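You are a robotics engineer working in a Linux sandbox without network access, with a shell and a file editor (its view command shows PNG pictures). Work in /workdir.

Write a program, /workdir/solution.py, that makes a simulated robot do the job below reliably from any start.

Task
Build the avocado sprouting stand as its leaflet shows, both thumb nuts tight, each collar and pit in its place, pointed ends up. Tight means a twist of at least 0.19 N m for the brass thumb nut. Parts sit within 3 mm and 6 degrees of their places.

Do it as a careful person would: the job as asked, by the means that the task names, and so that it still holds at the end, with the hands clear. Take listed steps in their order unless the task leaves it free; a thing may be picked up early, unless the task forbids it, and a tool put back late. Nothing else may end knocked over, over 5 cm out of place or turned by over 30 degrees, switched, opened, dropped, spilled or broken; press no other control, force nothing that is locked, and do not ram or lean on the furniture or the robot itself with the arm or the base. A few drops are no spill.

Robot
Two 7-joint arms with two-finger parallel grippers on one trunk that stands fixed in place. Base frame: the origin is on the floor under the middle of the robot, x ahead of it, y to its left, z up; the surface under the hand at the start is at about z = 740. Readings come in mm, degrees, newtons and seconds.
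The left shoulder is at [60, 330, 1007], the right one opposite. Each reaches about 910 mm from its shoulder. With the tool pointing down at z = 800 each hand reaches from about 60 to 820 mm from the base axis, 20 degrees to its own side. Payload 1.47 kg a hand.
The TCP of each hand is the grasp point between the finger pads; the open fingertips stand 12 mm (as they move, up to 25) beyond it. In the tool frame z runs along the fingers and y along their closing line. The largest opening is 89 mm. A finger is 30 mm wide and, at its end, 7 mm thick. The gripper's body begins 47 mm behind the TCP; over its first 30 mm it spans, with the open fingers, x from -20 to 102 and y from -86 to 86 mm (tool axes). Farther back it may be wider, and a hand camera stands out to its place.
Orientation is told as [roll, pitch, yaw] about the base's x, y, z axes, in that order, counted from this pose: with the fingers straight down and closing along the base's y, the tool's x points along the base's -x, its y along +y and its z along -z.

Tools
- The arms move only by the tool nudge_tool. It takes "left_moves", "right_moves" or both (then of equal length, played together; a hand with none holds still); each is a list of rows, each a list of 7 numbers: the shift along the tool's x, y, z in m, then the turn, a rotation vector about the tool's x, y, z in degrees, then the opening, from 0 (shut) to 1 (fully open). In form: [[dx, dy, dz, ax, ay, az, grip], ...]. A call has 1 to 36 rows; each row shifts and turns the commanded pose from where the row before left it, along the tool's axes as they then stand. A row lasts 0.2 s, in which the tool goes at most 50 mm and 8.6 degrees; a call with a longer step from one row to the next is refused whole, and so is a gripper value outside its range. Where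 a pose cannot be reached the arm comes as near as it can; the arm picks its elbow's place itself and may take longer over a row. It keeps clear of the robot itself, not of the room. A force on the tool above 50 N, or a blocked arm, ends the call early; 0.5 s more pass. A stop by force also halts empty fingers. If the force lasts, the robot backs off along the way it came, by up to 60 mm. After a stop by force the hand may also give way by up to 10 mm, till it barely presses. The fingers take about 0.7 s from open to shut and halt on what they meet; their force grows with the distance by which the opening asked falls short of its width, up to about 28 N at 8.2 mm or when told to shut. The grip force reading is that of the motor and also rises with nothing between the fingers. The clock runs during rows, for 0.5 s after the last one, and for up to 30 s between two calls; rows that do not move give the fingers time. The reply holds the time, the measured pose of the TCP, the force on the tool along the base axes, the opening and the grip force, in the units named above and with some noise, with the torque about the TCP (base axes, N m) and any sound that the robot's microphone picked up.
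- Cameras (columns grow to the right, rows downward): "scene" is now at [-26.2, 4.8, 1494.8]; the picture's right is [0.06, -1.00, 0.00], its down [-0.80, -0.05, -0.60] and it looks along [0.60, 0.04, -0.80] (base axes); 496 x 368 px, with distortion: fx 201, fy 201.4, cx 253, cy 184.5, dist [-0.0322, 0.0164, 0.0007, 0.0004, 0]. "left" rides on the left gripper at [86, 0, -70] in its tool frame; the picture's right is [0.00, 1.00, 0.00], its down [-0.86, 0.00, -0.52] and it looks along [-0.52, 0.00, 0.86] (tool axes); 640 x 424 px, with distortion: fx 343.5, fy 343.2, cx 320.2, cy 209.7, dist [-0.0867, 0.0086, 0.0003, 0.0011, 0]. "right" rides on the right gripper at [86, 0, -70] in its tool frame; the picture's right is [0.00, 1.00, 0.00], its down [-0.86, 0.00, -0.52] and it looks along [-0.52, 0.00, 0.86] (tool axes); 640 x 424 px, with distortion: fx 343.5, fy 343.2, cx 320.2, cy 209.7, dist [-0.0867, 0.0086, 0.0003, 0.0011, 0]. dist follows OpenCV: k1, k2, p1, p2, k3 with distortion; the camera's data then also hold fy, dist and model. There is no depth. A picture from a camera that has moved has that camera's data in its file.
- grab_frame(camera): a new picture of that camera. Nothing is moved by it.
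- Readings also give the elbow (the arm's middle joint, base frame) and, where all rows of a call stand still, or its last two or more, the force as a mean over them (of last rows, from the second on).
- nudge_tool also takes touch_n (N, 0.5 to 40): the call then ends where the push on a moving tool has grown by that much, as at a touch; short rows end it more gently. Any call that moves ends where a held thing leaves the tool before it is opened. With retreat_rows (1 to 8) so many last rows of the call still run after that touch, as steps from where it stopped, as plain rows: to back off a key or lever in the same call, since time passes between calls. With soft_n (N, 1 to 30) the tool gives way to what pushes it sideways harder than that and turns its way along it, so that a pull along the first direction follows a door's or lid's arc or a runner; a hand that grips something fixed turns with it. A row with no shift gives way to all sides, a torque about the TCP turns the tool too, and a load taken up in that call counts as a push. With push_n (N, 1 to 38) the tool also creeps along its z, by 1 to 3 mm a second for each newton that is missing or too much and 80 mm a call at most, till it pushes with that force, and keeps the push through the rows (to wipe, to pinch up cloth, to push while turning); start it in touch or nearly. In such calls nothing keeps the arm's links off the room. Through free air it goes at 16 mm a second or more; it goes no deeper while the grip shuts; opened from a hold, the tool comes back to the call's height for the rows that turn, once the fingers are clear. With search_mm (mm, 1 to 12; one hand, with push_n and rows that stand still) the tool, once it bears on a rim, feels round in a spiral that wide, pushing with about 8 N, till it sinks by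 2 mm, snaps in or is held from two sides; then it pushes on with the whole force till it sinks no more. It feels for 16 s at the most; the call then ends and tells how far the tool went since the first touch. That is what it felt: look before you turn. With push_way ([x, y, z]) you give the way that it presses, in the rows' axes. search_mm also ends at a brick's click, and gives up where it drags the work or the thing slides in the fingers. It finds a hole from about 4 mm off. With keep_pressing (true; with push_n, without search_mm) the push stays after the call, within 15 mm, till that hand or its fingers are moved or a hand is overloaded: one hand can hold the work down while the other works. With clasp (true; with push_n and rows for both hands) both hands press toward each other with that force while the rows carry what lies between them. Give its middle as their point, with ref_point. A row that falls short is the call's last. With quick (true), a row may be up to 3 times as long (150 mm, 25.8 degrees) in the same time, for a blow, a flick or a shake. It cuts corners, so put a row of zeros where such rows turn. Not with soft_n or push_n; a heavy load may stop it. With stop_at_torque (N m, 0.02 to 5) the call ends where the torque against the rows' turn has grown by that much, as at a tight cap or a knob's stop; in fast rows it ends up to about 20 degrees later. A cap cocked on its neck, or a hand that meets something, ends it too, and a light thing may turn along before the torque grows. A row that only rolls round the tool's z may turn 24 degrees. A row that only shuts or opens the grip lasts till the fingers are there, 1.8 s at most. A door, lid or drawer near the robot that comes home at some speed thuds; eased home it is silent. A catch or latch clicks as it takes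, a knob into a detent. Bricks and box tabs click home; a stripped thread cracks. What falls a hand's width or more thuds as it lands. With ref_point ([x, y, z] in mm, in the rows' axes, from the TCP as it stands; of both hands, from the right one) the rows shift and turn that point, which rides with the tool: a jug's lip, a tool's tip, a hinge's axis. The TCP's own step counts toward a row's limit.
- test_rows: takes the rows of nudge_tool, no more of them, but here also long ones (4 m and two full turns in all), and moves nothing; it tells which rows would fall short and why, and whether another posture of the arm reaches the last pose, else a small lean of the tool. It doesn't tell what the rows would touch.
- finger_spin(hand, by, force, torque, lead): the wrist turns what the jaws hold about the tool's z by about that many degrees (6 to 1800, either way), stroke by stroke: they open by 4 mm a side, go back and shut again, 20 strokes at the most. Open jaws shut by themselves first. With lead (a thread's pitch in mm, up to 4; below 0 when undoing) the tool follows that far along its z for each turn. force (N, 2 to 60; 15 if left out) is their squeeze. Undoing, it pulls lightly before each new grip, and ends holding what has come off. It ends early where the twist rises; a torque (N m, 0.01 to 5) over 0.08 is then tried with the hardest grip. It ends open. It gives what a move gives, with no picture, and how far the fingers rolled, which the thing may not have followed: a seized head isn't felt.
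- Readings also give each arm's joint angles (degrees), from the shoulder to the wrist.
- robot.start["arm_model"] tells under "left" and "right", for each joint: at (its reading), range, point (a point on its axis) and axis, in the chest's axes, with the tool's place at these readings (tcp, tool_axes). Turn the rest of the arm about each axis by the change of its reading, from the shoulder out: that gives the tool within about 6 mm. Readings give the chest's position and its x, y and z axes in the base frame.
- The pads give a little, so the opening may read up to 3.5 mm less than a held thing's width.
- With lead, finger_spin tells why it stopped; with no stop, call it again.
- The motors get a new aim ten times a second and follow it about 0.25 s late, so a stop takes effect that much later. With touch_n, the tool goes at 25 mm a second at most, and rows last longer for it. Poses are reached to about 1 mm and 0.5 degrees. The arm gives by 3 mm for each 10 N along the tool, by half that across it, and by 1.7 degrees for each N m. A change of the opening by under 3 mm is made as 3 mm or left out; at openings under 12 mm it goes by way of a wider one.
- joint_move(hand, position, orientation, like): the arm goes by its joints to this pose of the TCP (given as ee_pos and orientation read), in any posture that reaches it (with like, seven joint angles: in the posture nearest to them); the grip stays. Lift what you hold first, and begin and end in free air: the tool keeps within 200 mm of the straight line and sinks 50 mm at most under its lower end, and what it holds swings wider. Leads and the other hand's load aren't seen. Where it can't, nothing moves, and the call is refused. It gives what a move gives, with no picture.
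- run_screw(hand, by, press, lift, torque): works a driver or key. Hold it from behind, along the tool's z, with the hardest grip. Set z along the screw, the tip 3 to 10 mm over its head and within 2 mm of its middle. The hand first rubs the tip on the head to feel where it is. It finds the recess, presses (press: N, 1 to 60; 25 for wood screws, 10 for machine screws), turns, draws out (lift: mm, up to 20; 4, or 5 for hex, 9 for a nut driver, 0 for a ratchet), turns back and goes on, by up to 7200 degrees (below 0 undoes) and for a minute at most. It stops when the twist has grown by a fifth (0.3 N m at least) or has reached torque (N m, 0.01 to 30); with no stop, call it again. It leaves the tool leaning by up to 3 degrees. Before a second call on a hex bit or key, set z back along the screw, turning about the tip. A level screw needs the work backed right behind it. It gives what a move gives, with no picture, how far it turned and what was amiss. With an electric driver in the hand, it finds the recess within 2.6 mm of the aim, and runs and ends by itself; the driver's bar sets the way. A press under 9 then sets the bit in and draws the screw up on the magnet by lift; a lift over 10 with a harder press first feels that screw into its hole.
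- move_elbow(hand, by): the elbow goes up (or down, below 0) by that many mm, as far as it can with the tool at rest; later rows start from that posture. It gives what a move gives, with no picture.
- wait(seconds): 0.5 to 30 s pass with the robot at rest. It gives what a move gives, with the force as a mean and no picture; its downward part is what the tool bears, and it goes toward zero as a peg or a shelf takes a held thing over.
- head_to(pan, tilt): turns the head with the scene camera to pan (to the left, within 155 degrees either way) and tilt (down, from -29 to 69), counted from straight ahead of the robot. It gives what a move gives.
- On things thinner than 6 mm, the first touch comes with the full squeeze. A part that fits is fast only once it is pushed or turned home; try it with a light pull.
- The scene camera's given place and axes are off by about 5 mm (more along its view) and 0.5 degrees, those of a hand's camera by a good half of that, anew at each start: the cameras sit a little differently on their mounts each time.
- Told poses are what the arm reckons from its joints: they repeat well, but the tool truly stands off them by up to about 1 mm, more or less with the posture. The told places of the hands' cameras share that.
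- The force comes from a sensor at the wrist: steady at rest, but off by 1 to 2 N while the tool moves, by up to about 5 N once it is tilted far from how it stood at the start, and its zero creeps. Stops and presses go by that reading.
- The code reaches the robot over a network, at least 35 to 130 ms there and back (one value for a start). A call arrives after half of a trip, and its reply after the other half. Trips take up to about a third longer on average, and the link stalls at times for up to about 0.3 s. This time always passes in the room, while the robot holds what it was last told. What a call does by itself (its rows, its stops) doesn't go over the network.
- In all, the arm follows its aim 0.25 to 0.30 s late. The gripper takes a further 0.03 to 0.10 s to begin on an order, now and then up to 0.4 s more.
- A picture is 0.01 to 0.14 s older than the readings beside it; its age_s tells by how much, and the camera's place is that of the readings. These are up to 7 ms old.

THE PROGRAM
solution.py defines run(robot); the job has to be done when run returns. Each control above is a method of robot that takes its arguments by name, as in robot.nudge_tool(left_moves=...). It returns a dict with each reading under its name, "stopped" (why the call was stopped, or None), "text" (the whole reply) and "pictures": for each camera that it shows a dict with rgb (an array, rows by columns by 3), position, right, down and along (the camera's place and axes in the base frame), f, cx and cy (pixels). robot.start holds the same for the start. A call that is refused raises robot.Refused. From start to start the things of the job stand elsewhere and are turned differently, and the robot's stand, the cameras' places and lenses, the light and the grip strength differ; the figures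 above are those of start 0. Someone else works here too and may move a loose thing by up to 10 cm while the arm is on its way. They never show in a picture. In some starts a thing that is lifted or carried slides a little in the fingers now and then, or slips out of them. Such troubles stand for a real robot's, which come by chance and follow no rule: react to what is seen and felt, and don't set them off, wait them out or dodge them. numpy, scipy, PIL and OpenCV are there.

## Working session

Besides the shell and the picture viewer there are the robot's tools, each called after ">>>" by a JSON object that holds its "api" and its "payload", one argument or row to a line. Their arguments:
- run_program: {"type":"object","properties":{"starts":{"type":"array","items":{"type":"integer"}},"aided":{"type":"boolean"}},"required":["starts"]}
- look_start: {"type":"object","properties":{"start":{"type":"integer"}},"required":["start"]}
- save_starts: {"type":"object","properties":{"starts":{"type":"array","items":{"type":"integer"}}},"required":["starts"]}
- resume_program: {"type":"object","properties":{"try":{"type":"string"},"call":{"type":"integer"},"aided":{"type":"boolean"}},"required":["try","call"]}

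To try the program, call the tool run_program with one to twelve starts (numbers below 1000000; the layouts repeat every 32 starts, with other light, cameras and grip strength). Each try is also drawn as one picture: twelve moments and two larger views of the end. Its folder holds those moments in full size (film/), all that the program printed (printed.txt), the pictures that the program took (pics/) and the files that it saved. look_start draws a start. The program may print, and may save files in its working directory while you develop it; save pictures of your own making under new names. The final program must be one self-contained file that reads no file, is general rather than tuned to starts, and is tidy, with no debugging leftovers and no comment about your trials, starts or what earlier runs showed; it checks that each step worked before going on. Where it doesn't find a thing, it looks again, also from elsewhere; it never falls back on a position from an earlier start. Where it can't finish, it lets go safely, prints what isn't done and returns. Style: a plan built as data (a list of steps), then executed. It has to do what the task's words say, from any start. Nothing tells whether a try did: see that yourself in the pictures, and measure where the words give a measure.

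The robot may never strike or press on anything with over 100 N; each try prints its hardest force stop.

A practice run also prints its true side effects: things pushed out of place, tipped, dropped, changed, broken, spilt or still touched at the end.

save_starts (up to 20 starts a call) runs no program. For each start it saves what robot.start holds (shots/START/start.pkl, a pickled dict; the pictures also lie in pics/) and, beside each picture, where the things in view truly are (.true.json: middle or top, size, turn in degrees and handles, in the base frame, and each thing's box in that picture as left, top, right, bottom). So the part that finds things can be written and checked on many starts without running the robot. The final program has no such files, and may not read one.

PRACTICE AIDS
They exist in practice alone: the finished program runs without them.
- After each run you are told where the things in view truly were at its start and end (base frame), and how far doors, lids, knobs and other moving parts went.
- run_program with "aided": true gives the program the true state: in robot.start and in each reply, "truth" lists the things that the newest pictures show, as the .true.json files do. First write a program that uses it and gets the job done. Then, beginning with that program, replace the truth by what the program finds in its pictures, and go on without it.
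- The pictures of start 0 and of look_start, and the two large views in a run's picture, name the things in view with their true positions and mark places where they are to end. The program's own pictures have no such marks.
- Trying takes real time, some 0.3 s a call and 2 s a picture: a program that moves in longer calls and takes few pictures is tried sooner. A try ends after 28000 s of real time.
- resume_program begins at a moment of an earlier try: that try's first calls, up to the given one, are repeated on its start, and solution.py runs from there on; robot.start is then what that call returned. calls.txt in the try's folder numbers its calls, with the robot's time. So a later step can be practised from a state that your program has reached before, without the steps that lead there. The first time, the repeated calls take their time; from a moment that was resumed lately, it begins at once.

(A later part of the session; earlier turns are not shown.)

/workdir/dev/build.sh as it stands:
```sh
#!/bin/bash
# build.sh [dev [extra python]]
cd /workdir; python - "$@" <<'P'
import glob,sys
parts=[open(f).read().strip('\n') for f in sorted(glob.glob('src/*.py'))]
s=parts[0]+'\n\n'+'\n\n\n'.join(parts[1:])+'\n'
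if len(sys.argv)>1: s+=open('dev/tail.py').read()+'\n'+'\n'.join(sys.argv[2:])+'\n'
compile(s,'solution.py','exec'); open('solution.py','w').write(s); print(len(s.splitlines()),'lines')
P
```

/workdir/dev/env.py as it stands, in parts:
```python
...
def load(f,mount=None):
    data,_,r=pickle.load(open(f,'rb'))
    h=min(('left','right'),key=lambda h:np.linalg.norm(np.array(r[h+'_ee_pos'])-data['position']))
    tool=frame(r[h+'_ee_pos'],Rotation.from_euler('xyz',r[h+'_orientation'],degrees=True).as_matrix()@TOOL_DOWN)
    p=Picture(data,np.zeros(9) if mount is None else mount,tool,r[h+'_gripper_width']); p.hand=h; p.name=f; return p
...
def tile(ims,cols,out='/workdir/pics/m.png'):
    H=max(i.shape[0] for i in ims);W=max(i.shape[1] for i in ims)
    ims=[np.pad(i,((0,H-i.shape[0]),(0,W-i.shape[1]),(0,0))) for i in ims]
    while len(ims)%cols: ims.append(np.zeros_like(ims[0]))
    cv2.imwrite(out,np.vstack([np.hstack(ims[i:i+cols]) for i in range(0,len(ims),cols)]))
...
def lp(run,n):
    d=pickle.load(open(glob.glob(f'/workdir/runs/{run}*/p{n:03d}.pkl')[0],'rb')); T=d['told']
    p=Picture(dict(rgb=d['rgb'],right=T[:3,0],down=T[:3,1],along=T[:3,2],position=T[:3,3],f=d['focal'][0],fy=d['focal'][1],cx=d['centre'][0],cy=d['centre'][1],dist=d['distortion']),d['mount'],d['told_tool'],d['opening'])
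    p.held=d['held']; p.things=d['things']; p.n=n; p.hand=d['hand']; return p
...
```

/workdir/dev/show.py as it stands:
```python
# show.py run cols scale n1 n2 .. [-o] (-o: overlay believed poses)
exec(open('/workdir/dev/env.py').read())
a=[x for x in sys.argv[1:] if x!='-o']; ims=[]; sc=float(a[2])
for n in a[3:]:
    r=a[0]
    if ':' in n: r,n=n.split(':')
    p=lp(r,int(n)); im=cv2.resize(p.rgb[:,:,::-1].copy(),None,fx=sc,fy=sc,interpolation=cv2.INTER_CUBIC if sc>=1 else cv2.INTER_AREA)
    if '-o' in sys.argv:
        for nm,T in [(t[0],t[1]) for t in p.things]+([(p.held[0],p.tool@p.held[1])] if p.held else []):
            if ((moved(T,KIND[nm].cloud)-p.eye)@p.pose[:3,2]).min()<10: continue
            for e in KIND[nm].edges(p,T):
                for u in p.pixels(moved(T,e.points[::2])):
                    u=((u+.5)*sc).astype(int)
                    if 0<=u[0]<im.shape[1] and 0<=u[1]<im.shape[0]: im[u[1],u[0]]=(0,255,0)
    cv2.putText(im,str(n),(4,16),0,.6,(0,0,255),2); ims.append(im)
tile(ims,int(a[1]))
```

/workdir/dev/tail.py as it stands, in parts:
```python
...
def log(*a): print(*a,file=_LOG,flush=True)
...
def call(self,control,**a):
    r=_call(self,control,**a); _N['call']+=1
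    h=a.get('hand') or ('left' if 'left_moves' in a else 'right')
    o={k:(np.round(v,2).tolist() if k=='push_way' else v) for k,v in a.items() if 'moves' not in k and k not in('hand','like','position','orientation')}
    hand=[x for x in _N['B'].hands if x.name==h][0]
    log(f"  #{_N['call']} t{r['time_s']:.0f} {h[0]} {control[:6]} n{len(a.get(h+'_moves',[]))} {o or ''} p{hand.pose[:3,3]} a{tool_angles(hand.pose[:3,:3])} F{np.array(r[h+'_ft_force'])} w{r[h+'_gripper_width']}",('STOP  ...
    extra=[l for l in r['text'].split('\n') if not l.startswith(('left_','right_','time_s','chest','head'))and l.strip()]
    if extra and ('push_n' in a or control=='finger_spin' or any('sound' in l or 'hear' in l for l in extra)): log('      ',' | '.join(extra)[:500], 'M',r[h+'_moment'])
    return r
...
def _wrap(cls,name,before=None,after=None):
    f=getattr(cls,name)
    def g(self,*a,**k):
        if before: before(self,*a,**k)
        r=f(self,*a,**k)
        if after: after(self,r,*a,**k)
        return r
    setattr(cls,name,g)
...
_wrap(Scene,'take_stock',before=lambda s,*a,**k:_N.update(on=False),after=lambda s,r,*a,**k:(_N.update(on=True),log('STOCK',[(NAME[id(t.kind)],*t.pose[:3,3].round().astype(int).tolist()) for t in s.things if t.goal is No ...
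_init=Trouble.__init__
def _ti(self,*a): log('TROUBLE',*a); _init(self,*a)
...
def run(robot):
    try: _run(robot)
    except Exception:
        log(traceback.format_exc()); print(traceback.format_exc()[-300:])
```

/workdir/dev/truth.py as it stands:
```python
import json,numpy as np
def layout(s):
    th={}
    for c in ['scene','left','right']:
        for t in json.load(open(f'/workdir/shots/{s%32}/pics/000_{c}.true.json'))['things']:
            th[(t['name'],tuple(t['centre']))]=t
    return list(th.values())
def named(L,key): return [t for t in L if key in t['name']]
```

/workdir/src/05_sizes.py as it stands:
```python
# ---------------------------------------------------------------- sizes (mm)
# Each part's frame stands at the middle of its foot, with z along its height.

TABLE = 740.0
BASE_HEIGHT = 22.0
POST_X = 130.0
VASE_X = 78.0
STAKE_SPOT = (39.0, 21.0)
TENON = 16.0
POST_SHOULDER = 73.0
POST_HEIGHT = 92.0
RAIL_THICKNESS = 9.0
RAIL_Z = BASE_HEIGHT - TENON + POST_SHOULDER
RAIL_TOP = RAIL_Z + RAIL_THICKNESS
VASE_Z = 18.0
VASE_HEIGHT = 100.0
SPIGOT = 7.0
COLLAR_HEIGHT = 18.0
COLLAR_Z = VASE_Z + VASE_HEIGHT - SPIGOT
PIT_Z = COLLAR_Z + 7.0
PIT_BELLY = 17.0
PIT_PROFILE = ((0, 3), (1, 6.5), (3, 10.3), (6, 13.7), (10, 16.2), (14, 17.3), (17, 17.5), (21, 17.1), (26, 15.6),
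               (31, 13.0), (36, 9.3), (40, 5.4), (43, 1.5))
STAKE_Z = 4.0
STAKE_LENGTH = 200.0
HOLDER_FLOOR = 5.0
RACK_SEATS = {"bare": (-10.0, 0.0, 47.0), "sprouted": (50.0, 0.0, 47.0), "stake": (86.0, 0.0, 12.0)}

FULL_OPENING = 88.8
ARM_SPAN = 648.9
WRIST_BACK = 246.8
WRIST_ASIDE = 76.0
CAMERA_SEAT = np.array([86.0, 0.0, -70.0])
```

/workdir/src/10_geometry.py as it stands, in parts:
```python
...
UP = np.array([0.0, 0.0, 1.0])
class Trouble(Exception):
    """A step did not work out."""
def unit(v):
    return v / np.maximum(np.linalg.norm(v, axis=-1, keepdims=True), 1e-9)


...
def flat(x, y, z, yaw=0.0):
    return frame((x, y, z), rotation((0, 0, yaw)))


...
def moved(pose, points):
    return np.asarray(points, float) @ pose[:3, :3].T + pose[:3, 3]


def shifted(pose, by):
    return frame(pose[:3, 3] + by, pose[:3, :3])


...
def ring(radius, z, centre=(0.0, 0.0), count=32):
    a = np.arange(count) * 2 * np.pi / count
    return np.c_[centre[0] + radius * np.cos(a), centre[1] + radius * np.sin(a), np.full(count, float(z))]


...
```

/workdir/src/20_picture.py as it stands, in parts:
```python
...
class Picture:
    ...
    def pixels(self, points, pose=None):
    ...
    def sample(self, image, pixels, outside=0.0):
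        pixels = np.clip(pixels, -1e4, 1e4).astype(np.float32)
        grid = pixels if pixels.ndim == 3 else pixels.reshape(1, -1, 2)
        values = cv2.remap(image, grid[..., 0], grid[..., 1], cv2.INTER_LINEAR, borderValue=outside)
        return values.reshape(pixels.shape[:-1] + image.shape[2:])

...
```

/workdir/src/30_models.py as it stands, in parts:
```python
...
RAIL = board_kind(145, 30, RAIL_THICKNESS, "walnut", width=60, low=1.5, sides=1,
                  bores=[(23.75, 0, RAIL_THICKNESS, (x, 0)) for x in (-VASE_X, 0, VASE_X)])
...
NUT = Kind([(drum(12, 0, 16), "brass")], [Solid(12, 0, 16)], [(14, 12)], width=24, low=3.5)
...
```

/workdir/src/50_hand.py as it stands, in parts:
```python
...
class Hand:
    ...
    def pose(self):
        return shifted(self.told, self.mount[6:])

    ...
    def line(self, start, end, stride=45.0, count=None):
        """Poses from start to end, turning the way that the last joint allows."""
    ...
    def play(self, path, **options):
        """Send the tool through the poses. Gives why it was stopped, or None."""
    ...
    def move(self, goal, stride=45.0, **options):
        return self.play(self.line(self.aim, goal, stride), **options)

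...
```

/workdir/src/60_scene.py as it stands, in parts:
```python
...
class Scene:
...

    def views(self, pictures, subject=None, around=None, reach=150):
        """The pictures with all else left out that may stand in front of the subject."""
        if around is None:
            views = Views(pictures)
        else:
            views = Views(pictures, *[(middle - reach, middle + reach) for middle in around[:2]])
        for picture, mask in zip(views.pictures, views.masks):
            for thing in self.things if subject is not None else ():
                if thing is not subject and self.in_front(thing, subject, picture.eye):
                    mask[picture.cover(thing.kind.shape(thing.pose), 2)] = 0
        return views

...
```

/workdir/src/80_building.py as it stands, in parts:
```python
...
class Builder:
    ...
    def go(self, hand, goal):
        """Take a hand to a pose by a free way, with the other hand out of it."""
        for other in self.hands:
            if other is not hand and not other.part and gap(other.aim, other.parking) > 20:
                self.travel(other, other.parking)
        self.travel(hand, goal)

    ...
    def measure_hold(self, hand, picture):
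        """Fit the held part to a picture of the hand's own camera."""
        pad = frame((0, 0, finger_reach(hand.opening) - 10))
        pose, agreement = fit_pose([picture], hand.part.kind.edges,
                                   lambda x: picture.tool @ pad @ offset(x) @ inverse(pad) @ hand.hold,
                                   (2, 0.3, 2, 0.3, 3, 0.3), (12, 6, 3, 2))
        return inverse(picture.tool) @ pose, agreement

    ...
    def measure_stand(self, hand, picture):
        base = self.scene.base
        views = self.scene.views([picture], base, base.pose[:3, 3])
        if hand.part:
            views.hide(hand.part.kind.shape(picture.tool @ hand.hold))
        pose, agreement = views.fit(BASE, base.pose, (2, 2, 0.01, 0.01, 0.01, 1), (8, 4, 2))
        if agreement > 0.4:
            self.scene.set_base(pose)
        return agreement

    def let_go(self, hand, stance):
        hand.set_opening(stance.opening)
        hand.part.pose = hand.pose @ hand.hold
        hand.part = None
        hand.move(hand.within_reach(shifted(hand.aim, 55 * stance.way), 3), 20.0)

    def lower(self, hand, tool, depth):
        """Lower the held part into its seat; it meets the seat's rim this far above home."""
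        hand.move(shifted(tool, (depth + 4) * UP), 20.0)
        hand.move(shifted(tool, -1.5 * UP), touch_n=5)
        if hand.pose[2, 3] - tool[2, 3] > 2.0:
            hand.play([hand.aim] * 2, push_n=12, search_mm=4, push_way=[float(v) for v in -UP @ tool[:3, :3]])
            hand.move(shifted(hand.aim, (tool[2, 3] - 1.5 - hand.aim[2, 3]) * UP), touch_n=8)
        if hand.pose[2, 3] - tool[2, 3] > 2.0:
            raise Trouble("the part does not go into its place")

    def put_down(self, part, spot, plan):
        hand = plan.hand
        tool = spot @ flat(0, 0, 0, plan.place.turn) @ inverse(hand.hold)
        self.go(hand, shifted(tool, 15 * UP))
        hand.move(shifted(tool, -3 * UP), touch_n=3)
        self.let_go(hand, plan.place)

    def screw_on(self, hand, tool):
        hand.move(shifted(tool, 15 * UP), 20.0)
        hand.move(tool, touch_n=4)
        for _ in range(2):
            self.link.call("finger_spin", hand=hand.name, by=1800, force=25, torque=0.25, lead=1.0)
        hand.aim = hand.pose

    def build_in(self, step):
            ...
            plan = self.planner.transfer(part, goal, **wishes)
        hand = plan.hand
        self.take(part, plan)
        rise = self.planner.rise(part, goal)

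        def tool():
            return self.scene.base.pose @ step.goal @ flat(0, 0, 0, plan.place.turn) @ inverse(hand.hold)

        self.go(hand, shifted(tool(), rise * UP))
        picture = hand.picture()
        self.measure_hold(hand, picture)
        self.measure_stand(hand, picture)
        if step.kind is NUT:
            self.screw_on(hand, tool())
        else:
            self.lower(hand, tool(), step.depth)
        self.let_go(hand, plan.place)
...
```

```bash
cd /workdir && cut -c1-420 runs/009_start1/log.txt | sed -n '20,140p'; wc -l src/*; wc -l runs/009_start1/calls.txt
```

```text
  #32 t67 l nudge_ n26  p[634.2   4.8 985. ] a[15.5 -0.1  0.1] F[ 0.   0.  -0.1] w88.8  q[  50   48  -42   53   30   88 -147]
  #34 t70 l nudge_ n12  p[633.6   5.1 985.3] a[105.7  -0.1   0.2] F[-0.1  0.1 -0.1] w88.8  q[ 53  51 -52  52  38  91 -60]
  #36 t74 l nudge_ n13  p[633.8   5.  985.4] a[-164.4   -0.     0.2] F[ 0.1  0.1 -0.2] w88.8  q[ 56  55 -64  52  48  94  27]
  #38 t77 l nudge_ n13  p[634.3   5.  984.9] a[-74.7  -0.1   0.1] F[0. 0. 0.] w88.8  q[ 58  58 -72  51  55  97 115]
STOCK [('LEAFLET', 815, 26, 740), ('BASE', 634, 4, 740), ('RAIL', 398, 127, 743), ('POST', 580, 283, 745), ('POST', 562, 230, 744), ('HOLDER', 571, 256, 740), ('RACK', 746, -213, 741), ('bare', 745, -202, 788), ('sprouted', 747, -262, 788), ('STAKE', 747, -297, 753), ('leafy', 762, 156, 758), ('white', 635, -285, 740), ('teal', 470, -283, 740), ('yellow', 533, -183, 740), ('NUT', 582, 399, 740), ('REST', 493, 34, 740
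STEP the post at the NEW end cpu 21
  #40 t96 l nudge_ n9  p[560.4 230.1 872.4] a[-111.4   -0.1   -0.3] F[-0.1  0.3 -0.2] w42.3  q[ 78  47 -80 112  51  69  46]
    fit POST p[17] ag0.94 at[562.3 230.1 744.3] d[ 0.3  0.1 -0. ] r[0.  0.  2.1]
  #42 t97 l nudge_ n1  p[561.1 231.  857.7] a[-109.2    0.    -0.1] F[0.1 0.  0.1] w42.3  
  #43 t99 l nudge_ n1 {'touch_n': 8} p[561.9 229.6 817.2] a[-109.3    0.    -0.1] F[0.  0.  0.1] w42.3  
  #44 t100 l nudge_ n2  p[561.9 229.6 817.3] a[-109.3    0.    -0.1] F[ 0.  -0.1  0.1] w20.0  
    fit POST p[18] ag0.99 at[561.4 228.9 743.5] d[-0.5 -1.6 -0.8] r[ 0.2 -0.2 -0. ]
  #46 t103 l nudge_ n3  p[563.2 230.3 843.7] a[-109.3    0.    -0.1] F[ 0.   0.1 -0.2] w20.0  
    fit POST p[19] ag0.99 at[562.6 229.6 770. ] d[-0.6 -1.5 -0.7] r[ 0.2 -0.1  0. ]
  #48 t106 l nudge_ n12  p[636.9 134.4 845.2] a[178.9  -0.   -0.1] F[0.2 0.1 0. ] w20.0  q[ 60  50 -58  88  45  67  -7]
    fit POST p[20] ag0.16 at[640.9 134.8 773.5] d[1.8 0.3 1.4] r[ 0.1 -2.3  0. ]
    fit BASE p[20] ag0.97 at[633.7   4.  740. ] d[-0.   0.3 -0. ] r[-0. -0.  0.]
  #50 t107 l nudge_ n1  p[636.7 134.2 838. ] a[178.5  -0.   -0.2] F[ 0.   0.  -0.2] w20.0  
  #51 t109 l nudge_ n1 {'touch_n': 5} p[636.1 133.8 819.1] a[178.5   0.1  -0.1] F[1.  0.  0.4] w20.0 STOP stopped in row 1 (left hand): the force on the tool changed by as much as was asked; the commanded pose now lies on the row's line, as far along as the tool got 
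  #52 t110 l nudge_ n2  p[636.1 133.8 819.2] a[178.5   0.1  -0.1] F[ 0.  -0.1 -0.1] w42.1  
  #53 t112 l nudge_ n3  p[635.9 134.  873.6] a[178.4   0.1  -0.2] F[ 0.   0.  -0.5] w42.1  
STEP the post at the IN LEAF end cpu 22
  #55 t115 l nudge_ n8  p[578.2 283.3 875.2] a[160.   10.    0.1] F[ 0.3 -0.3 -0.2] w42.1  q[ 67  24 -66 122  37  44 -41]
    fit POST p[22] ag1.00 at[580.7 282.9 744.7] d[0.2 0.3 0. ] r[0.  0.  0.7]
  #57 t116 l nudge_ n1  p[577.6 284.  859.2] a[160.8   9.9   0.1] F[ 0.3 -0.3 -0.1] w42.1  
  #58 t118 l nudge_ n1 {'touch_n': 8} p[578.4 283.4 819.9] a[160.8   9.9   0.1] F[ 0.2 -0.4 -0.1] w42.1  
  #59 t120 l nudge_ n2  p[578.4 283.2 820. ] a[160.8   9.9   0.1] F[ 0.1 -0.5  0. ] w20.0  
    fit POST p[23] ag0.97 at[579.9 283.1 743.3] d[-1.1  0.8 -1.4] r[ 0.  -0.6  0. ]
  #61 t121 l nudge_ n3  p[577.9 282.9 845.5] a[160.7   9.9   0.1] F[ 0.2 -0.2 -0.3] w20.0  
    fit POST p[24] ag1.07 at[579.6 282.8 768.6] d[-1.2  0.8 -1.6] r[-0.1 -0.8  0.1]
  #63 t126 l nudge_ n14  p[ 628.1 -125.2  848.7] a[178.8   9.9   0.4] F[ 0.3 -0.3 -0.3] w20.0  q[ 63  65 -50  53  42  68  24]
    fit POST p[25] ag0.12 at[ 630.4 -125.5  773.3] d[-0.  0.  0.] r[ 0. -0.  0.]
    fit BASE p[25] ag0.98 at[633.4   4.1 740. ] d[-0.3  0.1 -0. ] r[0.  0.  0.1]
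  #65 t127 l nudge_ n1  p[ 628.7 -125.2  842.7] a[178.7  10.   -0.1] F[ 0.4 -0.4 -0.6] w20.0  
  #66 t128 l nudge_ n1 {'touch_n': 5} p[ 628.2 -124.9  836.6] a[178.7  10.   -0.2] F[ 0.8 -0.2  0.2] w20.0 STOP stopped in row 1 (left hand): the force on the tool changed by as much as was asked; the commanded pose now lies on the row's line, as far along as the tool got 
  #67 t147 l nudge_ n2 {'push_n': 12, 'search_mm': 4, 'push_way': [-0.17, -0.0, 0.98]} p[ 626.5 -128.1  819. ] a[178.4  11.    0.4] F[ 5.1 -2.6  6.3] w20.0  
       left joints allow a turn about the tool's z of: [220.0, -150.0] | the left tool went since the first touch: [-1.8, -2.2, -2.8] M [0.0, -0.14, 0.0]
  #68 t148 l nudge_ n1 {'touch_n': 8} p[ 626.2 -127.9  819. ] a[178.4  10.9   0.4] F[ 3.7 -2.6  6. ] w20.0  
  #69 t149 l nudge_ n2  p[ 626.2 -127.9  819. ] a[178.4  10.9   0.4] F[ 0.5 -0.3 -0.1] w42.1  
  #70 t151 l nudge_ n3  p[ 623.9 -126.5  868.2] a[178.3  10.4  -0.1] F[ 0.4 -0.3 -0.1] w42.1  
STEP the rail cpu 22
  #72 t154 l nudge_ n12  p[385.8 164.2 820. ] a[105.2   0.8  -2.3] F[ 0.4  0.1 -0.2] w82.1  q[ 90 -12 -65 151 -22  34 -31]
    fit RAIL p[27] ag0.94 at[398.4 127.4 743.6] d[0.8 0.1 1. ] r[ 0.3 -0.2  0.1]
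  #74 t155 l nudge_ n1  p[386.5 164.1 805.7] a[105.8   0.4  -3. ] F[ 0.4 -0.2  0.2] w82.1  
  #75 t158 l nudge_ n1 {'touch_n': 8} p[386.9 164.4 765.9] a[105.8   0.5  -3. ] F[-0.1  0.1  0. ] w82.1  
  #76 t159 l nudge_ n2  p[386.8 164.4 765.9] a[105.8   0.4  -3. ] F[0.  0.2 0.2] w60.0  
    fit RAIL p[28] ag0.89 at[398.4 127.4 743.6] d[ 0.   0.2 -0.3] r[ 0.  -0.2 -0.3]
  #78 t160 l nudge_ n1  p[386.1 164.9 775.8] a[105.8   0.4  -3. ] F[ 0.   0.  -0.8] w60.0  
    fit RAIL p[29] ag0.89 at[398.2 127.6 753.4] d[ 0.1  0.2 -0.2] r[-0.  -0.2 -0.2]
  #80 t164 l nudge_ n12  p[634.3  41.9 873.1] a[88.7  0.3 -0.1] F[-0.3 -0.1 -0.4] w60.0  q[ 56  48 -45  76  34  70 -83]
    fit RAIL p[30] ag0.77 at[633.1   3.1 849.6] d[ 0.1  0.2 -0.3] r[ 0.  -0.1 -0.2]
    fit BASE p[30] ag0.00 at[633.4   4.1 740. ] d[0. 0. 0.] r[0. 0. 0.]
  #82 t165 l nudge_ n1  p[634.1  43.4 864.5] a[88.8  0.3  0. ] F[-0.1 -0.1 -0.6] w60.0  
  #83 t166 l nudge_ n1 {'touch_n': 5} p[634.7  42.4 861.8] a[88.8  0.3  0. ] F[-0.1  0.   0.2] w60.0 STOP stopped in row 1 (left hand): the force on the tool changed by as much as was asked; the commanded pose now lies on the row's line, as far along as the tool got 
  #84 t183 l nudge_ n2 {'push_n': 12, 'search_mm': 4, 'push_way': [-0.0, 0.0, 1.0]} p[635.8  41.9 862.1] a[88.3  0.3 -0.4] F[-1.5 -0.1  7.8] w60.0  
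       left joints allow a turn about the tool's z of: [100.0, -270.0] | the left tool went since the first touch: [0.7, -0.1, 0.0] M [-0.13, 0.0, -0.03]
  #85 t185 l nudge_ n1 {'touch_n': 8} p[636.9  42.9 861.8] a[88.3  0.3 -0.4] F[-0.2 -0.3  0.1] w60.0 STOP stopped in row 1 (left hand): the force on the tool changed by as much as was asked; the commanded pose now lies on the row's line, as far along as the tool got 
TROUBLE the part does not go into its place
Traceback (most recent call last):
  File "solution.py", line 1451, in run
    try: _run(robot)
         ~~~~^^^^^^^
  File "solution.py", line 1398, in run
    builder.build_in(step)
    ~~~~~~~~~~~~~~~~^^^^^^
  File "solution.py", line 1439, in g
    r=f(self,*a,**k)
  File "solution.py", line 1364, in build_in
    self.lower(hand, tool(), step.depth)
    ~~~~~~~~~~^^^^^^^^^^^^^^^^^^^^^^^^^^
  File "solution.py", line 1321, in lower
    raise Trouble("the part does not go into its place")
<run_path>.Trouble: the part does not go into its place

   10 src/00_head.py
   33 src/05_sizes.py
  111 src/10_geometry.py
  197 src/20_picture.py
   52 src/25_colour.py
  143 src/30_models.py
   47 src/35_calibration.py
  150 src/40_finding.py
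  146 src/50_hand.py
  117 src/60_scene.py
  162 src/70_planning.py
  178 src/80_building.py
   29 src/90_plan.py
 1375 total
85 runs/009_start1/calls.txt
```

```bash
cd /workdir && python dev/show.py 009 3 1 19 20 21 25 28 30 -o
```

```text
(no output)
```

View /workdir/pics/m.png

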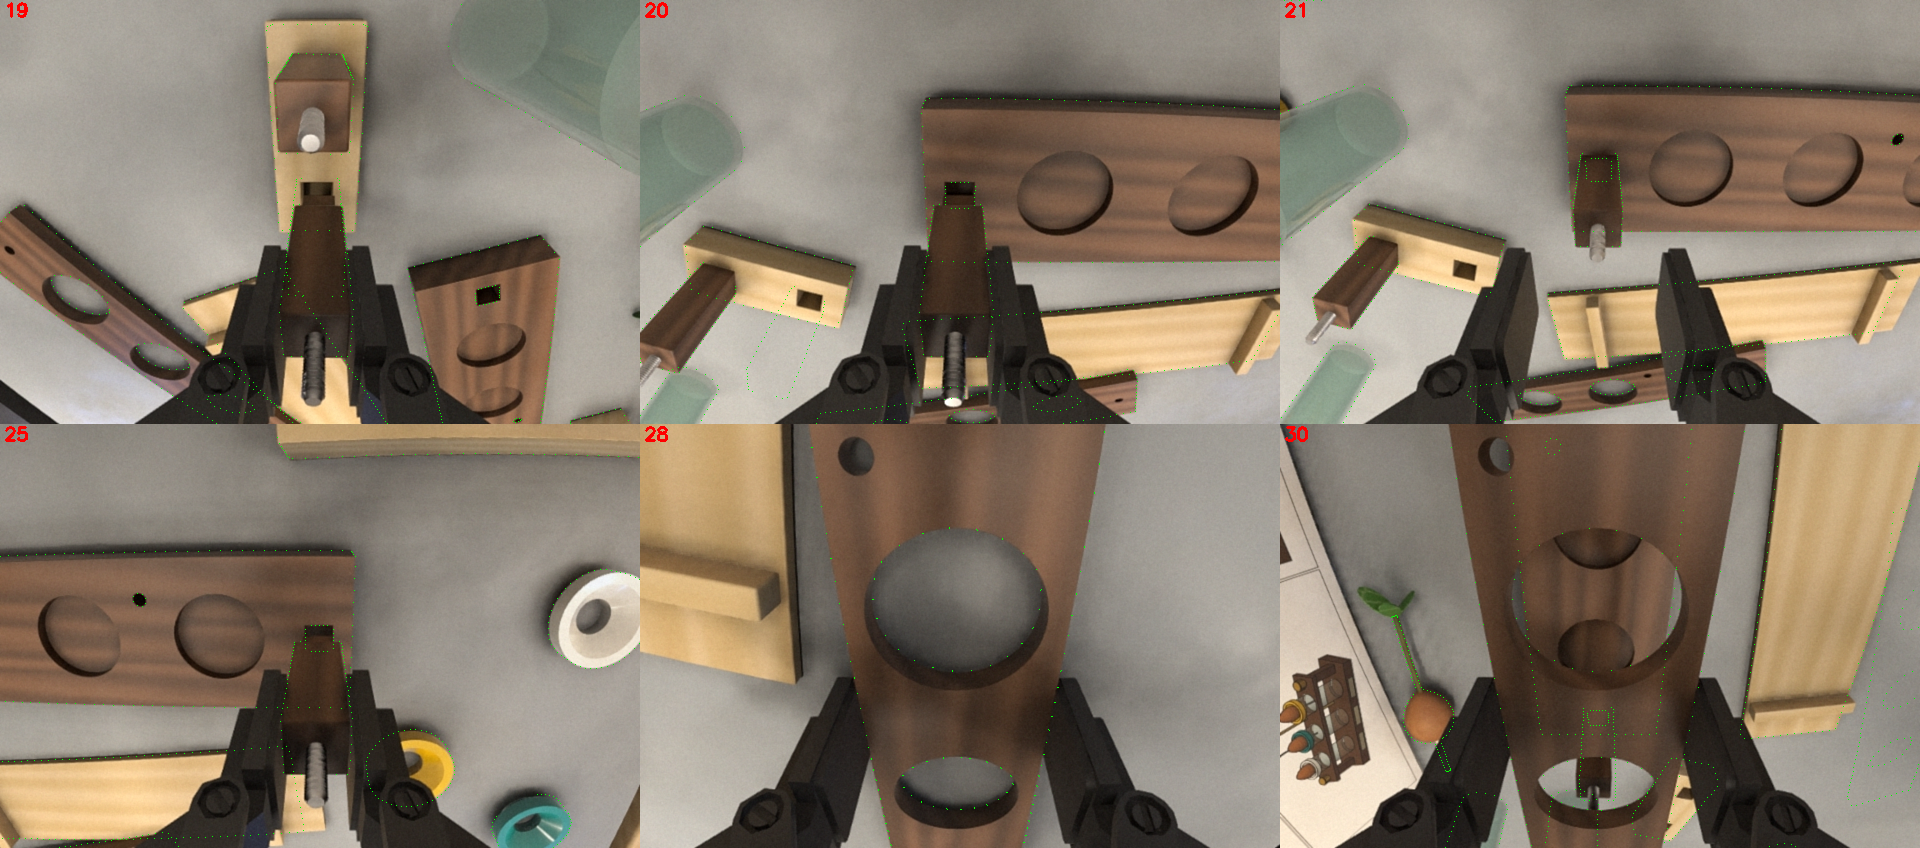

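```bash
cd /workdir
python - <<'E'
s=open('src/05_sizes.py').read()
s=s.replace("TENON = 16.0","TENON = 15.0")
open('src/05_sizes.py','w').write(s)
s=open('src/80_building.py').read()
a=s.index('    def lower('); b=s.index('    def put_down(')
s=s[:a]+'''    def lower(self, hand, tool, depth):
        """Lower the held part into its seat, whose rim it meets this far above home. Gives whether it is home."""
        hand.move(shifted(tool, (depth + 4) * UP), 20.0)
        hand.move(shifted(tool, -2 * UP), touch_n=4)
        if hand.pose[2, 3] - tool[2, 3] > 2.5:
            hand.play([hand.aim] * 2, push_n=8, search_mm=2.5, push_way=[float(v) for v in -UP @ tool[:3, :3]])
        return hand.pose[2, 3] - tool[2, 3] < 2.5

'''+s[b:]
a=s.index('        self.go(hand, shifted(tool(), rise * UP))')
s=s[:a]+'''        for attempt in range(3):
            self.go(hand, shifted(tool(), rise * UP - (75 * (step.kind is RAIL), 0, 0)))
            picture = hand.picture()
            self.measure_hold(hand, picture)
            self.measure_stand(hand, picture)
            self.go(hand, shifted(tool(), rise * UP))
            if step.kind is NUT:
                self.screw_on(hand, tool())
                break
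            if self.lower(hand, tool(), step.depth):
                break
            hand.move(shifted(hand.aim, (tool()[2, 3] + rise - hand.aim[2, 3]) * UP), 12.0)
        else:
            raise Trouble("the part does not go into its place")
        self.let_go(hand, plan.place)
        part.goal = step.goal
        self.measure_stand(hand, hand.picture())
'''
s=s.replace("views = self.scene.views([picture], base, base.pose[:3, 3])","views = self.scene.views([picture], base, base.pose[:3, 3], without=hand.part)").replace("(2, 2, 0.01, 0.01, 0.01, 1), (8, 4, 2))","(4, 4, 0.01, 0.01, 0.01, 2), (14, 7, 3, 2))")
open('src/80_building.py','w').write(s)
s=open('src/60_scene.py').read()
s=s.replace("around=None, reach=150):","around=None, reach=150, without=None):").replace("if thing is not subject and self.in_front","if thing not in (subject, without) and self.in_front")
open('src/60_scene.py','w').write(s)
s=open('dev/tail.py').read()
s=s.replace("('STOP '+str(r['stopped']))","('STOP '+str(r['stopped']).replace('the force on the tool changed by as much as was asked','touch').split('; the commanded')[0].replace('stopped in ','').replace(' (left hand)','').replace(' (right hand)',''))")
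s=s.replace("_init=Trouble","_wrap(Builder,'lower',before=lambda s,h,t,d:log('    home',t[:3,3]))\n_wrap(Builder,'screw_on',before=lambda s,h,t:log('    home',t[:3,3]))\n_init=Trouble")
s=s.replace("print(traceback.format_exc()[-300:])","print(traceback.format_exc()[-90:])")
open('dev/tail.py','w').write(s)
E
dev/build.sh dev "PLAN[14:]=[]"
```

```text
1461 lines
```

>>> {"api": "run_program", "payload": {
  "starts": [1,2]
}}

```text
start 1: the program ran to its end; ended at 296 s after 106 calls; force stops 0; side effects: none; picture: runs/010_start1/film.png
truly, at the start (base frame, mm): sprouting stand base middle [634.0, 4.0, 751.0], turned -91.0 degrees; stand post middle [581.0, 282.0, 791.0], turned -109.0 degrees; stand post middle [562.0, 229.0, 791.0], turned -109.0 degrees; vase rail middle [398.0, 127.0, 748.0], turned -75.0 degrees; glass vase middle [430.0, 389.0, 790.0], turned -139.0 degrees; white pit collar middle [635.0, -285.0, 749.0], turned 156.0 degrees; bare avocado pit middle [746.0, -203.0, 809.0], turned -89.0 degrees; glass vase middle [756.0, 279.0, 790.0], turned -4.0 degrees; teal pit collar middle [470.0, -282.0, 749.0], turned 123.0 degrees; sprouted avocado pit middle [747.0, -263.0, 807.0], turned -89.0 degrees; glass vase middle [664.0, 272.0, 790.0], turned -86.0 degrees; yellow pit collar middle [533.0, -183.0, 749.0], turned -114.0 degrees; leafy avocado pit middle [764.0, 116.0, 755.0], turned 2.0 degrees; bamboo stake middle [748.0, -299.0, 852.0], turned -89.0 degrees; brass thumb nut middle [583.0, 398.0, 748.0], turned 37.0 degrees; brass thumb nut middle [675.0, 335.0, 748.0], turned -171.0 degrees
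truly, at the end (base frame, mm): sprouting stand base middle [634.0, 4.0, 751.0], turned -92.0 degrees; stand post middle [630.0, -126.0, 793.0], turned -92.0 degrees; stand post middle [639.0, 134.0, 793.0], turned 176.0 degrees; vase rail middle [635.0, 4.0, 825.0], turned -92.0 degrees; glass vase middle [430.0, 389.0, 790.0], turned -139.0 degrees; white pit collar middle [635.0, -285.0, 749.0], turned 156.0 degrees; bare avocado pit middle [746.0, -203.0, 809.0], turned -89.0 degrees; glass vase middle [756.0, 279.0, 790.0], turned -4.0 degrees; teal pit collar middle [470.0, -282.0, 749.0], turned 123.0 degrees; sprouted avocado pit middle [747.0, -263.0, 807.0], turned -89.0 degrees; glass vase middle [664.0, 272.0, 790.0], turned -86.0 degrees; yellow pit collar middle [533.0, -183.0, 749.0], turned -114.0 degrees; leafy avocado pit middle [764.0, 116.0, 755.0], turned 2.0 degrees; bamboo stake middle [748.0, -299.0, 852.0], turned -89.0 degrees; brass thumb nut middle [639.0, 134.0, 837.0], turned -159.0 degrees; brass thumb nut middle [675.0, 335.0, 748.0], turned -171.0 degrees
ut of reach'})")
<run_path>.Trouble: the left hand did not get to its pose (out of reach)

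start 2: the program ran to its end; ended at 94 s after 41 calls; force stops 0; side effects: none; picture: runs/010_start2/film.png
truly, at the start (base frame, mm): sprouting stand base middle [649.0, -10.0, 751.0], turned -89.0 degrees; stand post middle [522.0, 237.0, 791.0], turned -99.0 degrees; stand post middle [513.0, 182.0, 791.0], turned -99.0 degrees; vase rail middle [442.0, -61.0, 755.0], turned -58.0 degrees; glass vase middle [599.0, 292.0, 790.0], turned -170.0 degrees; white pit collar middle [484.0, -372.0, 749.0], turned -95.0 degrees; bare avocado pit middle [725.0, -290.0, 809.0], turned -97.0 degrees; glass vase middle [402.0, 127.0, 790.0], turned 54.0 degrees; teal pit collar middle [565.0, -316.0, 749.0], turned 146.0 degrees; sprouted avocado pit middle [718.0, -350.0, 807.0], turned -97.0 degrees; glass vase middle [785.0, 279.0, 790.0], turned -165.0 degrees; yellow pit collar middle [745.0, -149.0, 749.0], turned 92.0 degrees; leafy avocado pit middle [499.0, -266.0, 758.0], turned 141.0 degrees; bamboo stake middle [714.0, -385.0, 852.0], turned -97.0 degrees; brass thumb nut middle [339.0, 282.0, 748.0], turned 26.0 degrees; brass thumb nut middle [591.0, 221.0, 748.0], turned -116.0 degrees
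truly, at the end (base frame, mm): sprouting stand base middle [649.0, -10.0, 751.0], turned -89.0 degrees; stand post middle [522.0, 237.0, 791.0], turned -99.0 degrees; stand post middle [513.0, 182.0, 791.0], turned -99.0 degrees; vase rail middle [442.0, -61.0, 755.0], turned -58.0 degrees; glass vase middle [599.0, 292.0, 790.0], turned -170.0 degrees; white pit collar middle [484.0, -372.0, 749.0], turned -95.0 degrees; bare avocado pit middle [725.0, -290.0, 809.0], turned -97.0 degrees; glass vase middle [402.0, 127.0, 790.0], turned 54.0 degrees; teal pit collar middle [565.0, -316.0, 749.0], turned 146.0 degrees; sprouted avocado pit middle [718.0, -350.0, 807.0], turned -97.0 degrees; glass vase middle [785.0, 279.0, 790.0], turned -165.0 degrees; yellow pit collar middle [745.0, -149.0, 749.0], turned 92.0 degrees; leafy avocado pit middle [499.0, -266.0, 758.0], turned 141.0 degrees; bamboo stake middle [714.0, -385.0, 852.0], turned -97.0 degrees; brass thumb nut middle [339.0, 282.0, 748.0], turned 26.0 degrees; brass thumb nut middle [591.0, 221.0, 748.0], turned -116.0 degrees
the part is not where it was seen")
<run_path>.Trouble: the part is not where it was seen
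```

```bash
cd /workdir && cat > dev/lg.sh <<'E'
#!/bin/bash
# lg.sh run from-pattern [lines]
grep -m1 -A${3:-60} -- "$2" /workdir/runs/$1*/log.txt | grep -v '^  File\|^    [~^a-z_]*[~^(]' | sed 's/nudge_ //; s/  */ /g; s/\[ /[/g; s/ \]/]/g; s/left joints allow[^|]*|//; s/right joints allow[^|]*|//' | cut -c1-${4:-260}
E
chmod +x dev/lg.sh; dev/lg.sh 010_start1 "home" 75 | grep -v "^ #[0-9]* t[0-9]* l n[0-9]* p.*w[0-9.]* *$"; echo; dev/lg.sh 010_start2 "STOCK" 5 700
```

```text
 home [637.1 133.9 819.7]
 #52 t106 l n1 {'touch_n': 4} p[637.4 134. 818.6] a[178.7 -0. 0.1] F[0.6 0.1 1.8] w20.0 
 fit BASE p[21] ag0.93 at[633.9 3.5 740.] d[0.3 -0.5 -0.] r[-0. -0. 0.]
STEP the post at the IN LEAF end cpu 21
 #56 t111 l n8 p[578.1 284.5 875.1] a[162.6 9.6 0.1] F[0.5 -0.4 0.] w42.1 q[68 25 -68 121 37 45 -39]
 fit POST p[22] ag1.00 at[581.2 283.2 744.6] d[0.7 -0. -0.] r[0. -0. -1.9]
 #59 t115 l n1 {'touch_n': 8} p[579.5 282.8 819.8] a[160.9 10.3 -0.1] F[0.1 -0.2 -0.2] w42.1 
 fit POST p[23] ag1.00 at[579. 283.8 743.8] d[-1.4 0.7 -1.] r[0.3 0.5 0.]
 fit POST p[24] ag1.03 at[579.2 284.5 769.3] d[-1.4 0.7 -1.] r[0.3 0.3 0.]
 #64 t123 l n14 p[627.7 -126.9 848.] a[178.2 9.9 0.] F[0.7 -0.1 -0.5] w20.0 q[63 66 -50 52 42 69 24]
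 fit POST p[25] ag0.12 at[630.6 -126.7 773.4] d[0.4 -0.1 0.5] r[-0.1 -0.8 -0.]
 fit BASE p[25] ag0.97 at[633.7 4.2 740.] d[-0.2 0.7 -0.] r[0. 0. -0.]
 home [628.7 -125.7 822.2]
 #68 t127 l n1 {'touch_n': 4} p[629. -126. 822.1] a[178.7 9.9 0.] F[0.3 0.4 2.9] w20.0 
 fit BASE p[26] ag0.97 at[633.2 3.3 740.] d[-0.5 -0.9 -0.] r[-0. -0. -0.2]
STEP the rail cpu 22
 #72 t133 l n12 p[385.8 165.9 817.8] a[104.8 0.7 -2.8] F[0.2 -0.1 -0.4] w82.1 q[143 13 -114 151 19 33 -62]
 fit RAIL p[27] ag0.94 at[398.5 127.4 743.2] d[1. -0.2 1.1] r[0.2 -0.3 0.2]
 #75 t137 l n1 {'touch_n': 8} p[387.3 165. 764.4] a[105.6 0.8 -3.2] F[0.2 -0.1 -0.1] w82.1 
 fit RAIL p[28] ag0.86 at[398.7 127.5 743.4] d[-0.1 -0.2 0.1] r[0.3 -0.1 -0.4]
 fit RAIL p[29] ag0.91 at[398.9 127.6 753.2] d[-0.1 -0.1 0.1] r[0.3 -0. -0.4]
 #80 t142 l n9 p[559.5 41.9 867.2] a[88.3 -0.2 0.2] F[-0.1 -0.3 -1.] w60.0 q[165 -41 -122 96 -38 65 -38]
 fit RAIL p[30] ag0.72 at[558.2 3.1 844.9] d[-0.3 0.2 -0.5] r[0.7 0. -0.5]
 fit BASE p[30] ag1.01 at[633.7 3.9 740.] d[0.5 0.6 -0.] r[0. 0. 0.1]
 home [634.7 43. 841.8]
 #84 t147 l n1 {'touch_n': 4} p[634.5 42.3 842.] a[88.4 0.1 -0.] F[-0.1 -0.1 0.3] w60.0 STOP row 1: touch 
 fit BASE p[31] ag1.47 at[639. 3.8 740.] d[5.2 -0.1 0.] r[-0. -0. -0.]
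STEP the thumb nut at the NEW end cpu 22
 #88 t154 l n14 p[581.9 398.9 823.9] a[-179. 0. 0.] F[0.1 -0.1 0.5] w46.5 q[131 -29 -135 113 -27 49 12]
 fit NUT p[32] ag0.58 at[583.1 398.8 739.9] d[0.4 -0.2 0.] r[0. 0. -0.2]
 #91 t157 l n1 {'touch_n': 8} p[582.5 399.4 768.1] a[-179.5 0.1 -0.1] F[-0.2 0. 0.] w46.5 
 fit NUT p[33] ag0.40 at[582.3 399.5 739.2] d[-1.1 0.1 -0.9] r[0. 0.5 0.]
 fit NUT p[34] ag0.40 at[581.3 399.5 748.5] d[-1.4 0. -1.2] r[0. 0.1 0.]
 #96 t163 l n12 p[641.7 133.6 867.2] a[163.5 -0.1 0.] F[-0.3 -0.1 -0.2] w23.7 q[164 -43 -132 86 -34 66 22]
 fit NUT p[35] ag0.40 at[640.4 134.4 840.5] d[-2.1 0.7 1.9] r[0. 0. 0.]
 fit BASE p[35] ag0.92 at[633.8 4.1 740.] d[-5.2 0.3 0.] r[0. 0. -0.1]
 home [636.7 134.2 857.1]
 #100 t167 l n1 {'touch_n': 4} p[637.6 133.9 862.3] a[163.6 -0.1 -0.] F[0. -0.2 0.3] w23.7 STOP row 1: touch 
 #101 t231 l finger n0 {'by': 1800, 'force': 25, 'torque': 0.25, 'lead': 1.0} p[638. 134.3 860.2] a[-26.8 -0.4 -1.] F[-0.2 0.1 -0.2] w36.8 
 fingers rolled: 1090.0 | strokes: 7 M [0.0, -0.03, 0.01]
 #102 t292 l finger n0 {'by': 1800, 'force': 25, 'torque': 0.25, 'lead': 1.0} p[638.7 135.4 858.3] a[-26.9 -0.5 -1.2] F[0.1 -0.2 0.1] w35.6 
 fingers rolled: 900.0 | strokes: 6 M [0.04, 0.01, 0.01]
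 fit BASE p[36] ag0.64 at[635.9 3.5 740.] d[2.2 -0.6 0.] r[-0. 0. -0.4]
STEP the thumb nut at the IN LEAF end cpu 23
 #106 t296 l n18 p[633.7 210.5 913.] a[-45.7 -0.8 -1.2] F[-0.4 -0.6 -0.2] w45.5 q[142 -86 -71 87 -86 108 -175]
TROUBLE the left hand did not get to its pose (out of reach)
Traceback (most recent call last):

STOCK [('LEAFLET', 811, 13, 741), ('BASE', 649, -10, 740), ('RAIL', 442, -61, 751), ('POST', 522, 237, 745), ('POST', 513, 183, 745), ('HOLDER', 518, 210, 740), ('RACK', 723, -300, 740), ('bare', 724, -291, 788), ('sprouted', 717, -350, 788), ('STAKE', 713, -386, 752), ('leafy', 476, -299, 759), ('white', 482, -372, 741), ('teal', 564, -317, 741), ('yellow', 745, -150, 740), ('NUT', 591, 221, 740), ('NUT', 339, 282, 740), ('REST', 499, -4, 740), ('VASE', 599, 292, 740), ('VASE', 402, 127, 740), ('VASE', 786, 279, 740)] [array([0.9, 1.2, -4.5, 0.3, -0.1, -0.2, -0.2, -0.3, 0.2]), array([-0.9, 2.6, 0.8, -0.4, 0.2, -0.2, 0.3, 0.3, -0.3])]
STEP the post at the NEW end cpu 20
 #40 t94 l n29 p[513.4 183. 872.7] a[79. 0. 0.2] F[0.5 0.3 -0.1] w42.5 q[79 18 -64 123 21 51 -99]
 fit POST p[17] ag0.00 at[513.5 182.7 744.6] d[0. 0. 0.] r[0. 0. 0.]
TROUBLE the part is not where it was seen
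Traceback (most recent call last):
```

```bash
cd /workdir && python dev/show.py 010_start1 3 1 31 32 33 35 36 30 -o; python -c "
import pickle
s=pickle.load(open('shots/0/start.pkl','rb'))
m=s['arm_model']['left']
print(m if not isinstance(m,dict) else {k:(v if k!='joints' else [j['range'] for j in v]) for k,v in m.items()})" | cut -c1-900
```

```text
{'at': [40.07, -11.45, -13.11, 119.09, -2.76, 72.12, -151.89], 'range': [[-175.0, 175.0], [-116.0, 118.0], [-175.0, 175.0], [-3.0, 181.0], [-175.0, 175.0], [-95.0, 178.0], [-175.0, 175.0]], 'point': [[60.0, 330.0, 0.0], [60.0, 330.0, 0.0], [15.5, 367.5, 287.2], [61.5, 344.3, 297.3], [371.9, 183.1, 265.6], [371.9, 183.1, 265.6], [438.9, 147.4, 168.6]], 'axis': [[0.0, 0.0, -1.0], [0.6438, 0.7652, 0.0], [0.152, -0.1278, -0.9801], [0.4568, 0.8884, -0.0451], [-0.8398, 0.4474, 0.3076], [0.4704, 0.8824, 0.0008], [0.0001, -0.0009, 1.0]], 'slides': [False, False, False, False, False, False, False], 'tcp': [438.9, 147.6, 18.8], 'tool_axes': [[-1.0, -0.0008, 0.0001], [-0.0008, 1.0, 0.0009], [-0.0001, 0.0009, -1.0]]}
```

View /workdir/pics/m.png

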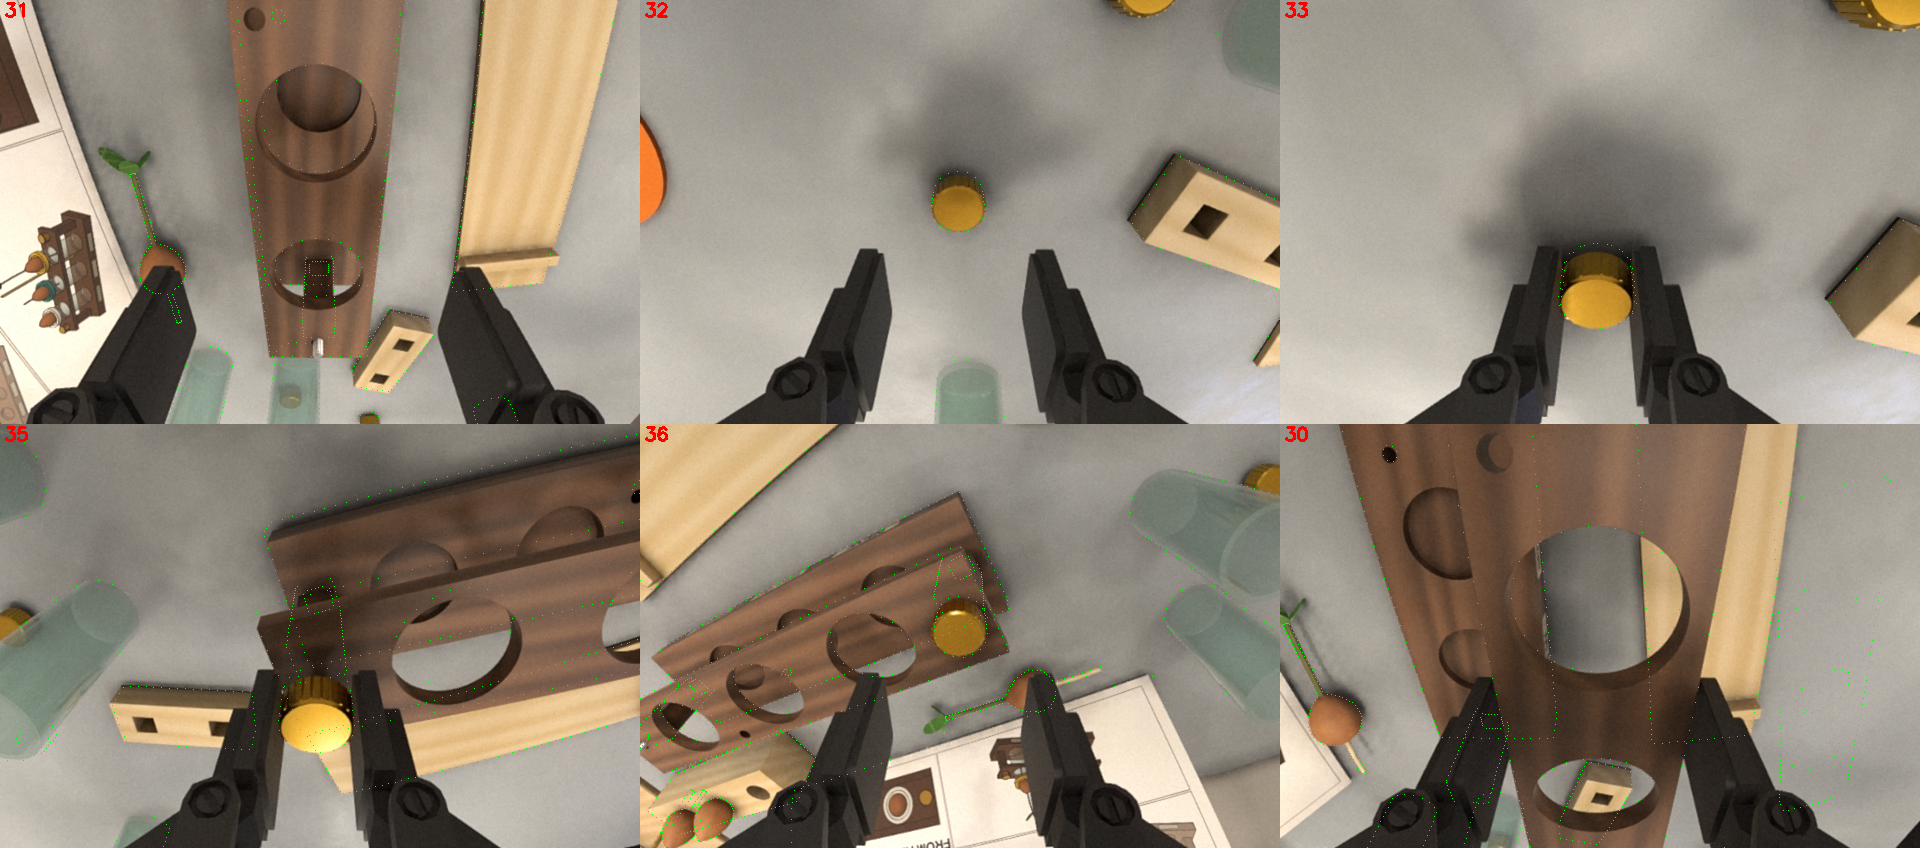

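```bash
cd /workdir && cat > dev/side.py <<'E'
# rectified side view of a round thing: side(p, pose, half, z0, z1)
def side(p,T,half,z0,z1,res=.1):
    a=T[:3,2]; v=p.eye-T[:3,3]; n=unit(np.cross(a,v))
    u,z=np.meshgrid(np.arange(-half,half,res),np.arange(z1,z0,-res))
    im=p.sample(p.rgb,p.pixels(T[:3,3]+u[...,None]*n+z[...,None]*a))[:,:,::-1].copy()
    for k in range(int(np.ceil(z0/5))*5,int(z1),5): cv2.putText(im,str(k),(0,int((z1-k)/res)+4),0,.4,(0,0,255)); cv2.line(im,(20,int((z1-k)/res)),(30,int((z1-k)/res)),(0,0,255))
    for k in range(-int(half/5)*5,int(half),5): cv2.line(im,(int((k+half)/res),0),(int((k+half)/res),10),(0,0,255))
    return im
def rings(p,T,half,z0,z1,res,RZ):
    im=side(p,T,half,z0,z1,res); a=T[:3,2]; n=unit(np.cross(a,p.eye-T[:3,3])); m=np.cross(n,a)
    for r,z in RZ:
        q=moved(T,ring(r,z,count=60)); d=q-p.eye; q=p.eye+d*(((T[:3,3]-p.eye)@m)/(d@m))[:,None]-T[:3,3]
        for x,y in zip((q@n+half)/res,(z1-q@a)/res): cv2.circle(im,(int(x),int(y)),1,(0,255,0),-1)
    return im
E
cat > dev/t_nut.py <<'E'
exec(open('/workdir/dev/env.py').read()); exec(open('dev/side.py').read())
ims=[]
for n in (33,32,27,31,34):
    p=lp('010_start1',n)
    for T in (flat(583.1,398.6,740),flat(674.8,335,740)):
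        u=p.pixels(T[:3,3]+(0,0,8))
        if 10<u[0]<630 and -10<u[1]<420: ims.append(rings(p,T,22,-22,42,.12,[(12,4),(12,15),(11,16)]))
tile(ims[:5],5)
E
python dev/t_nut.py
```

```text
(no output)
```

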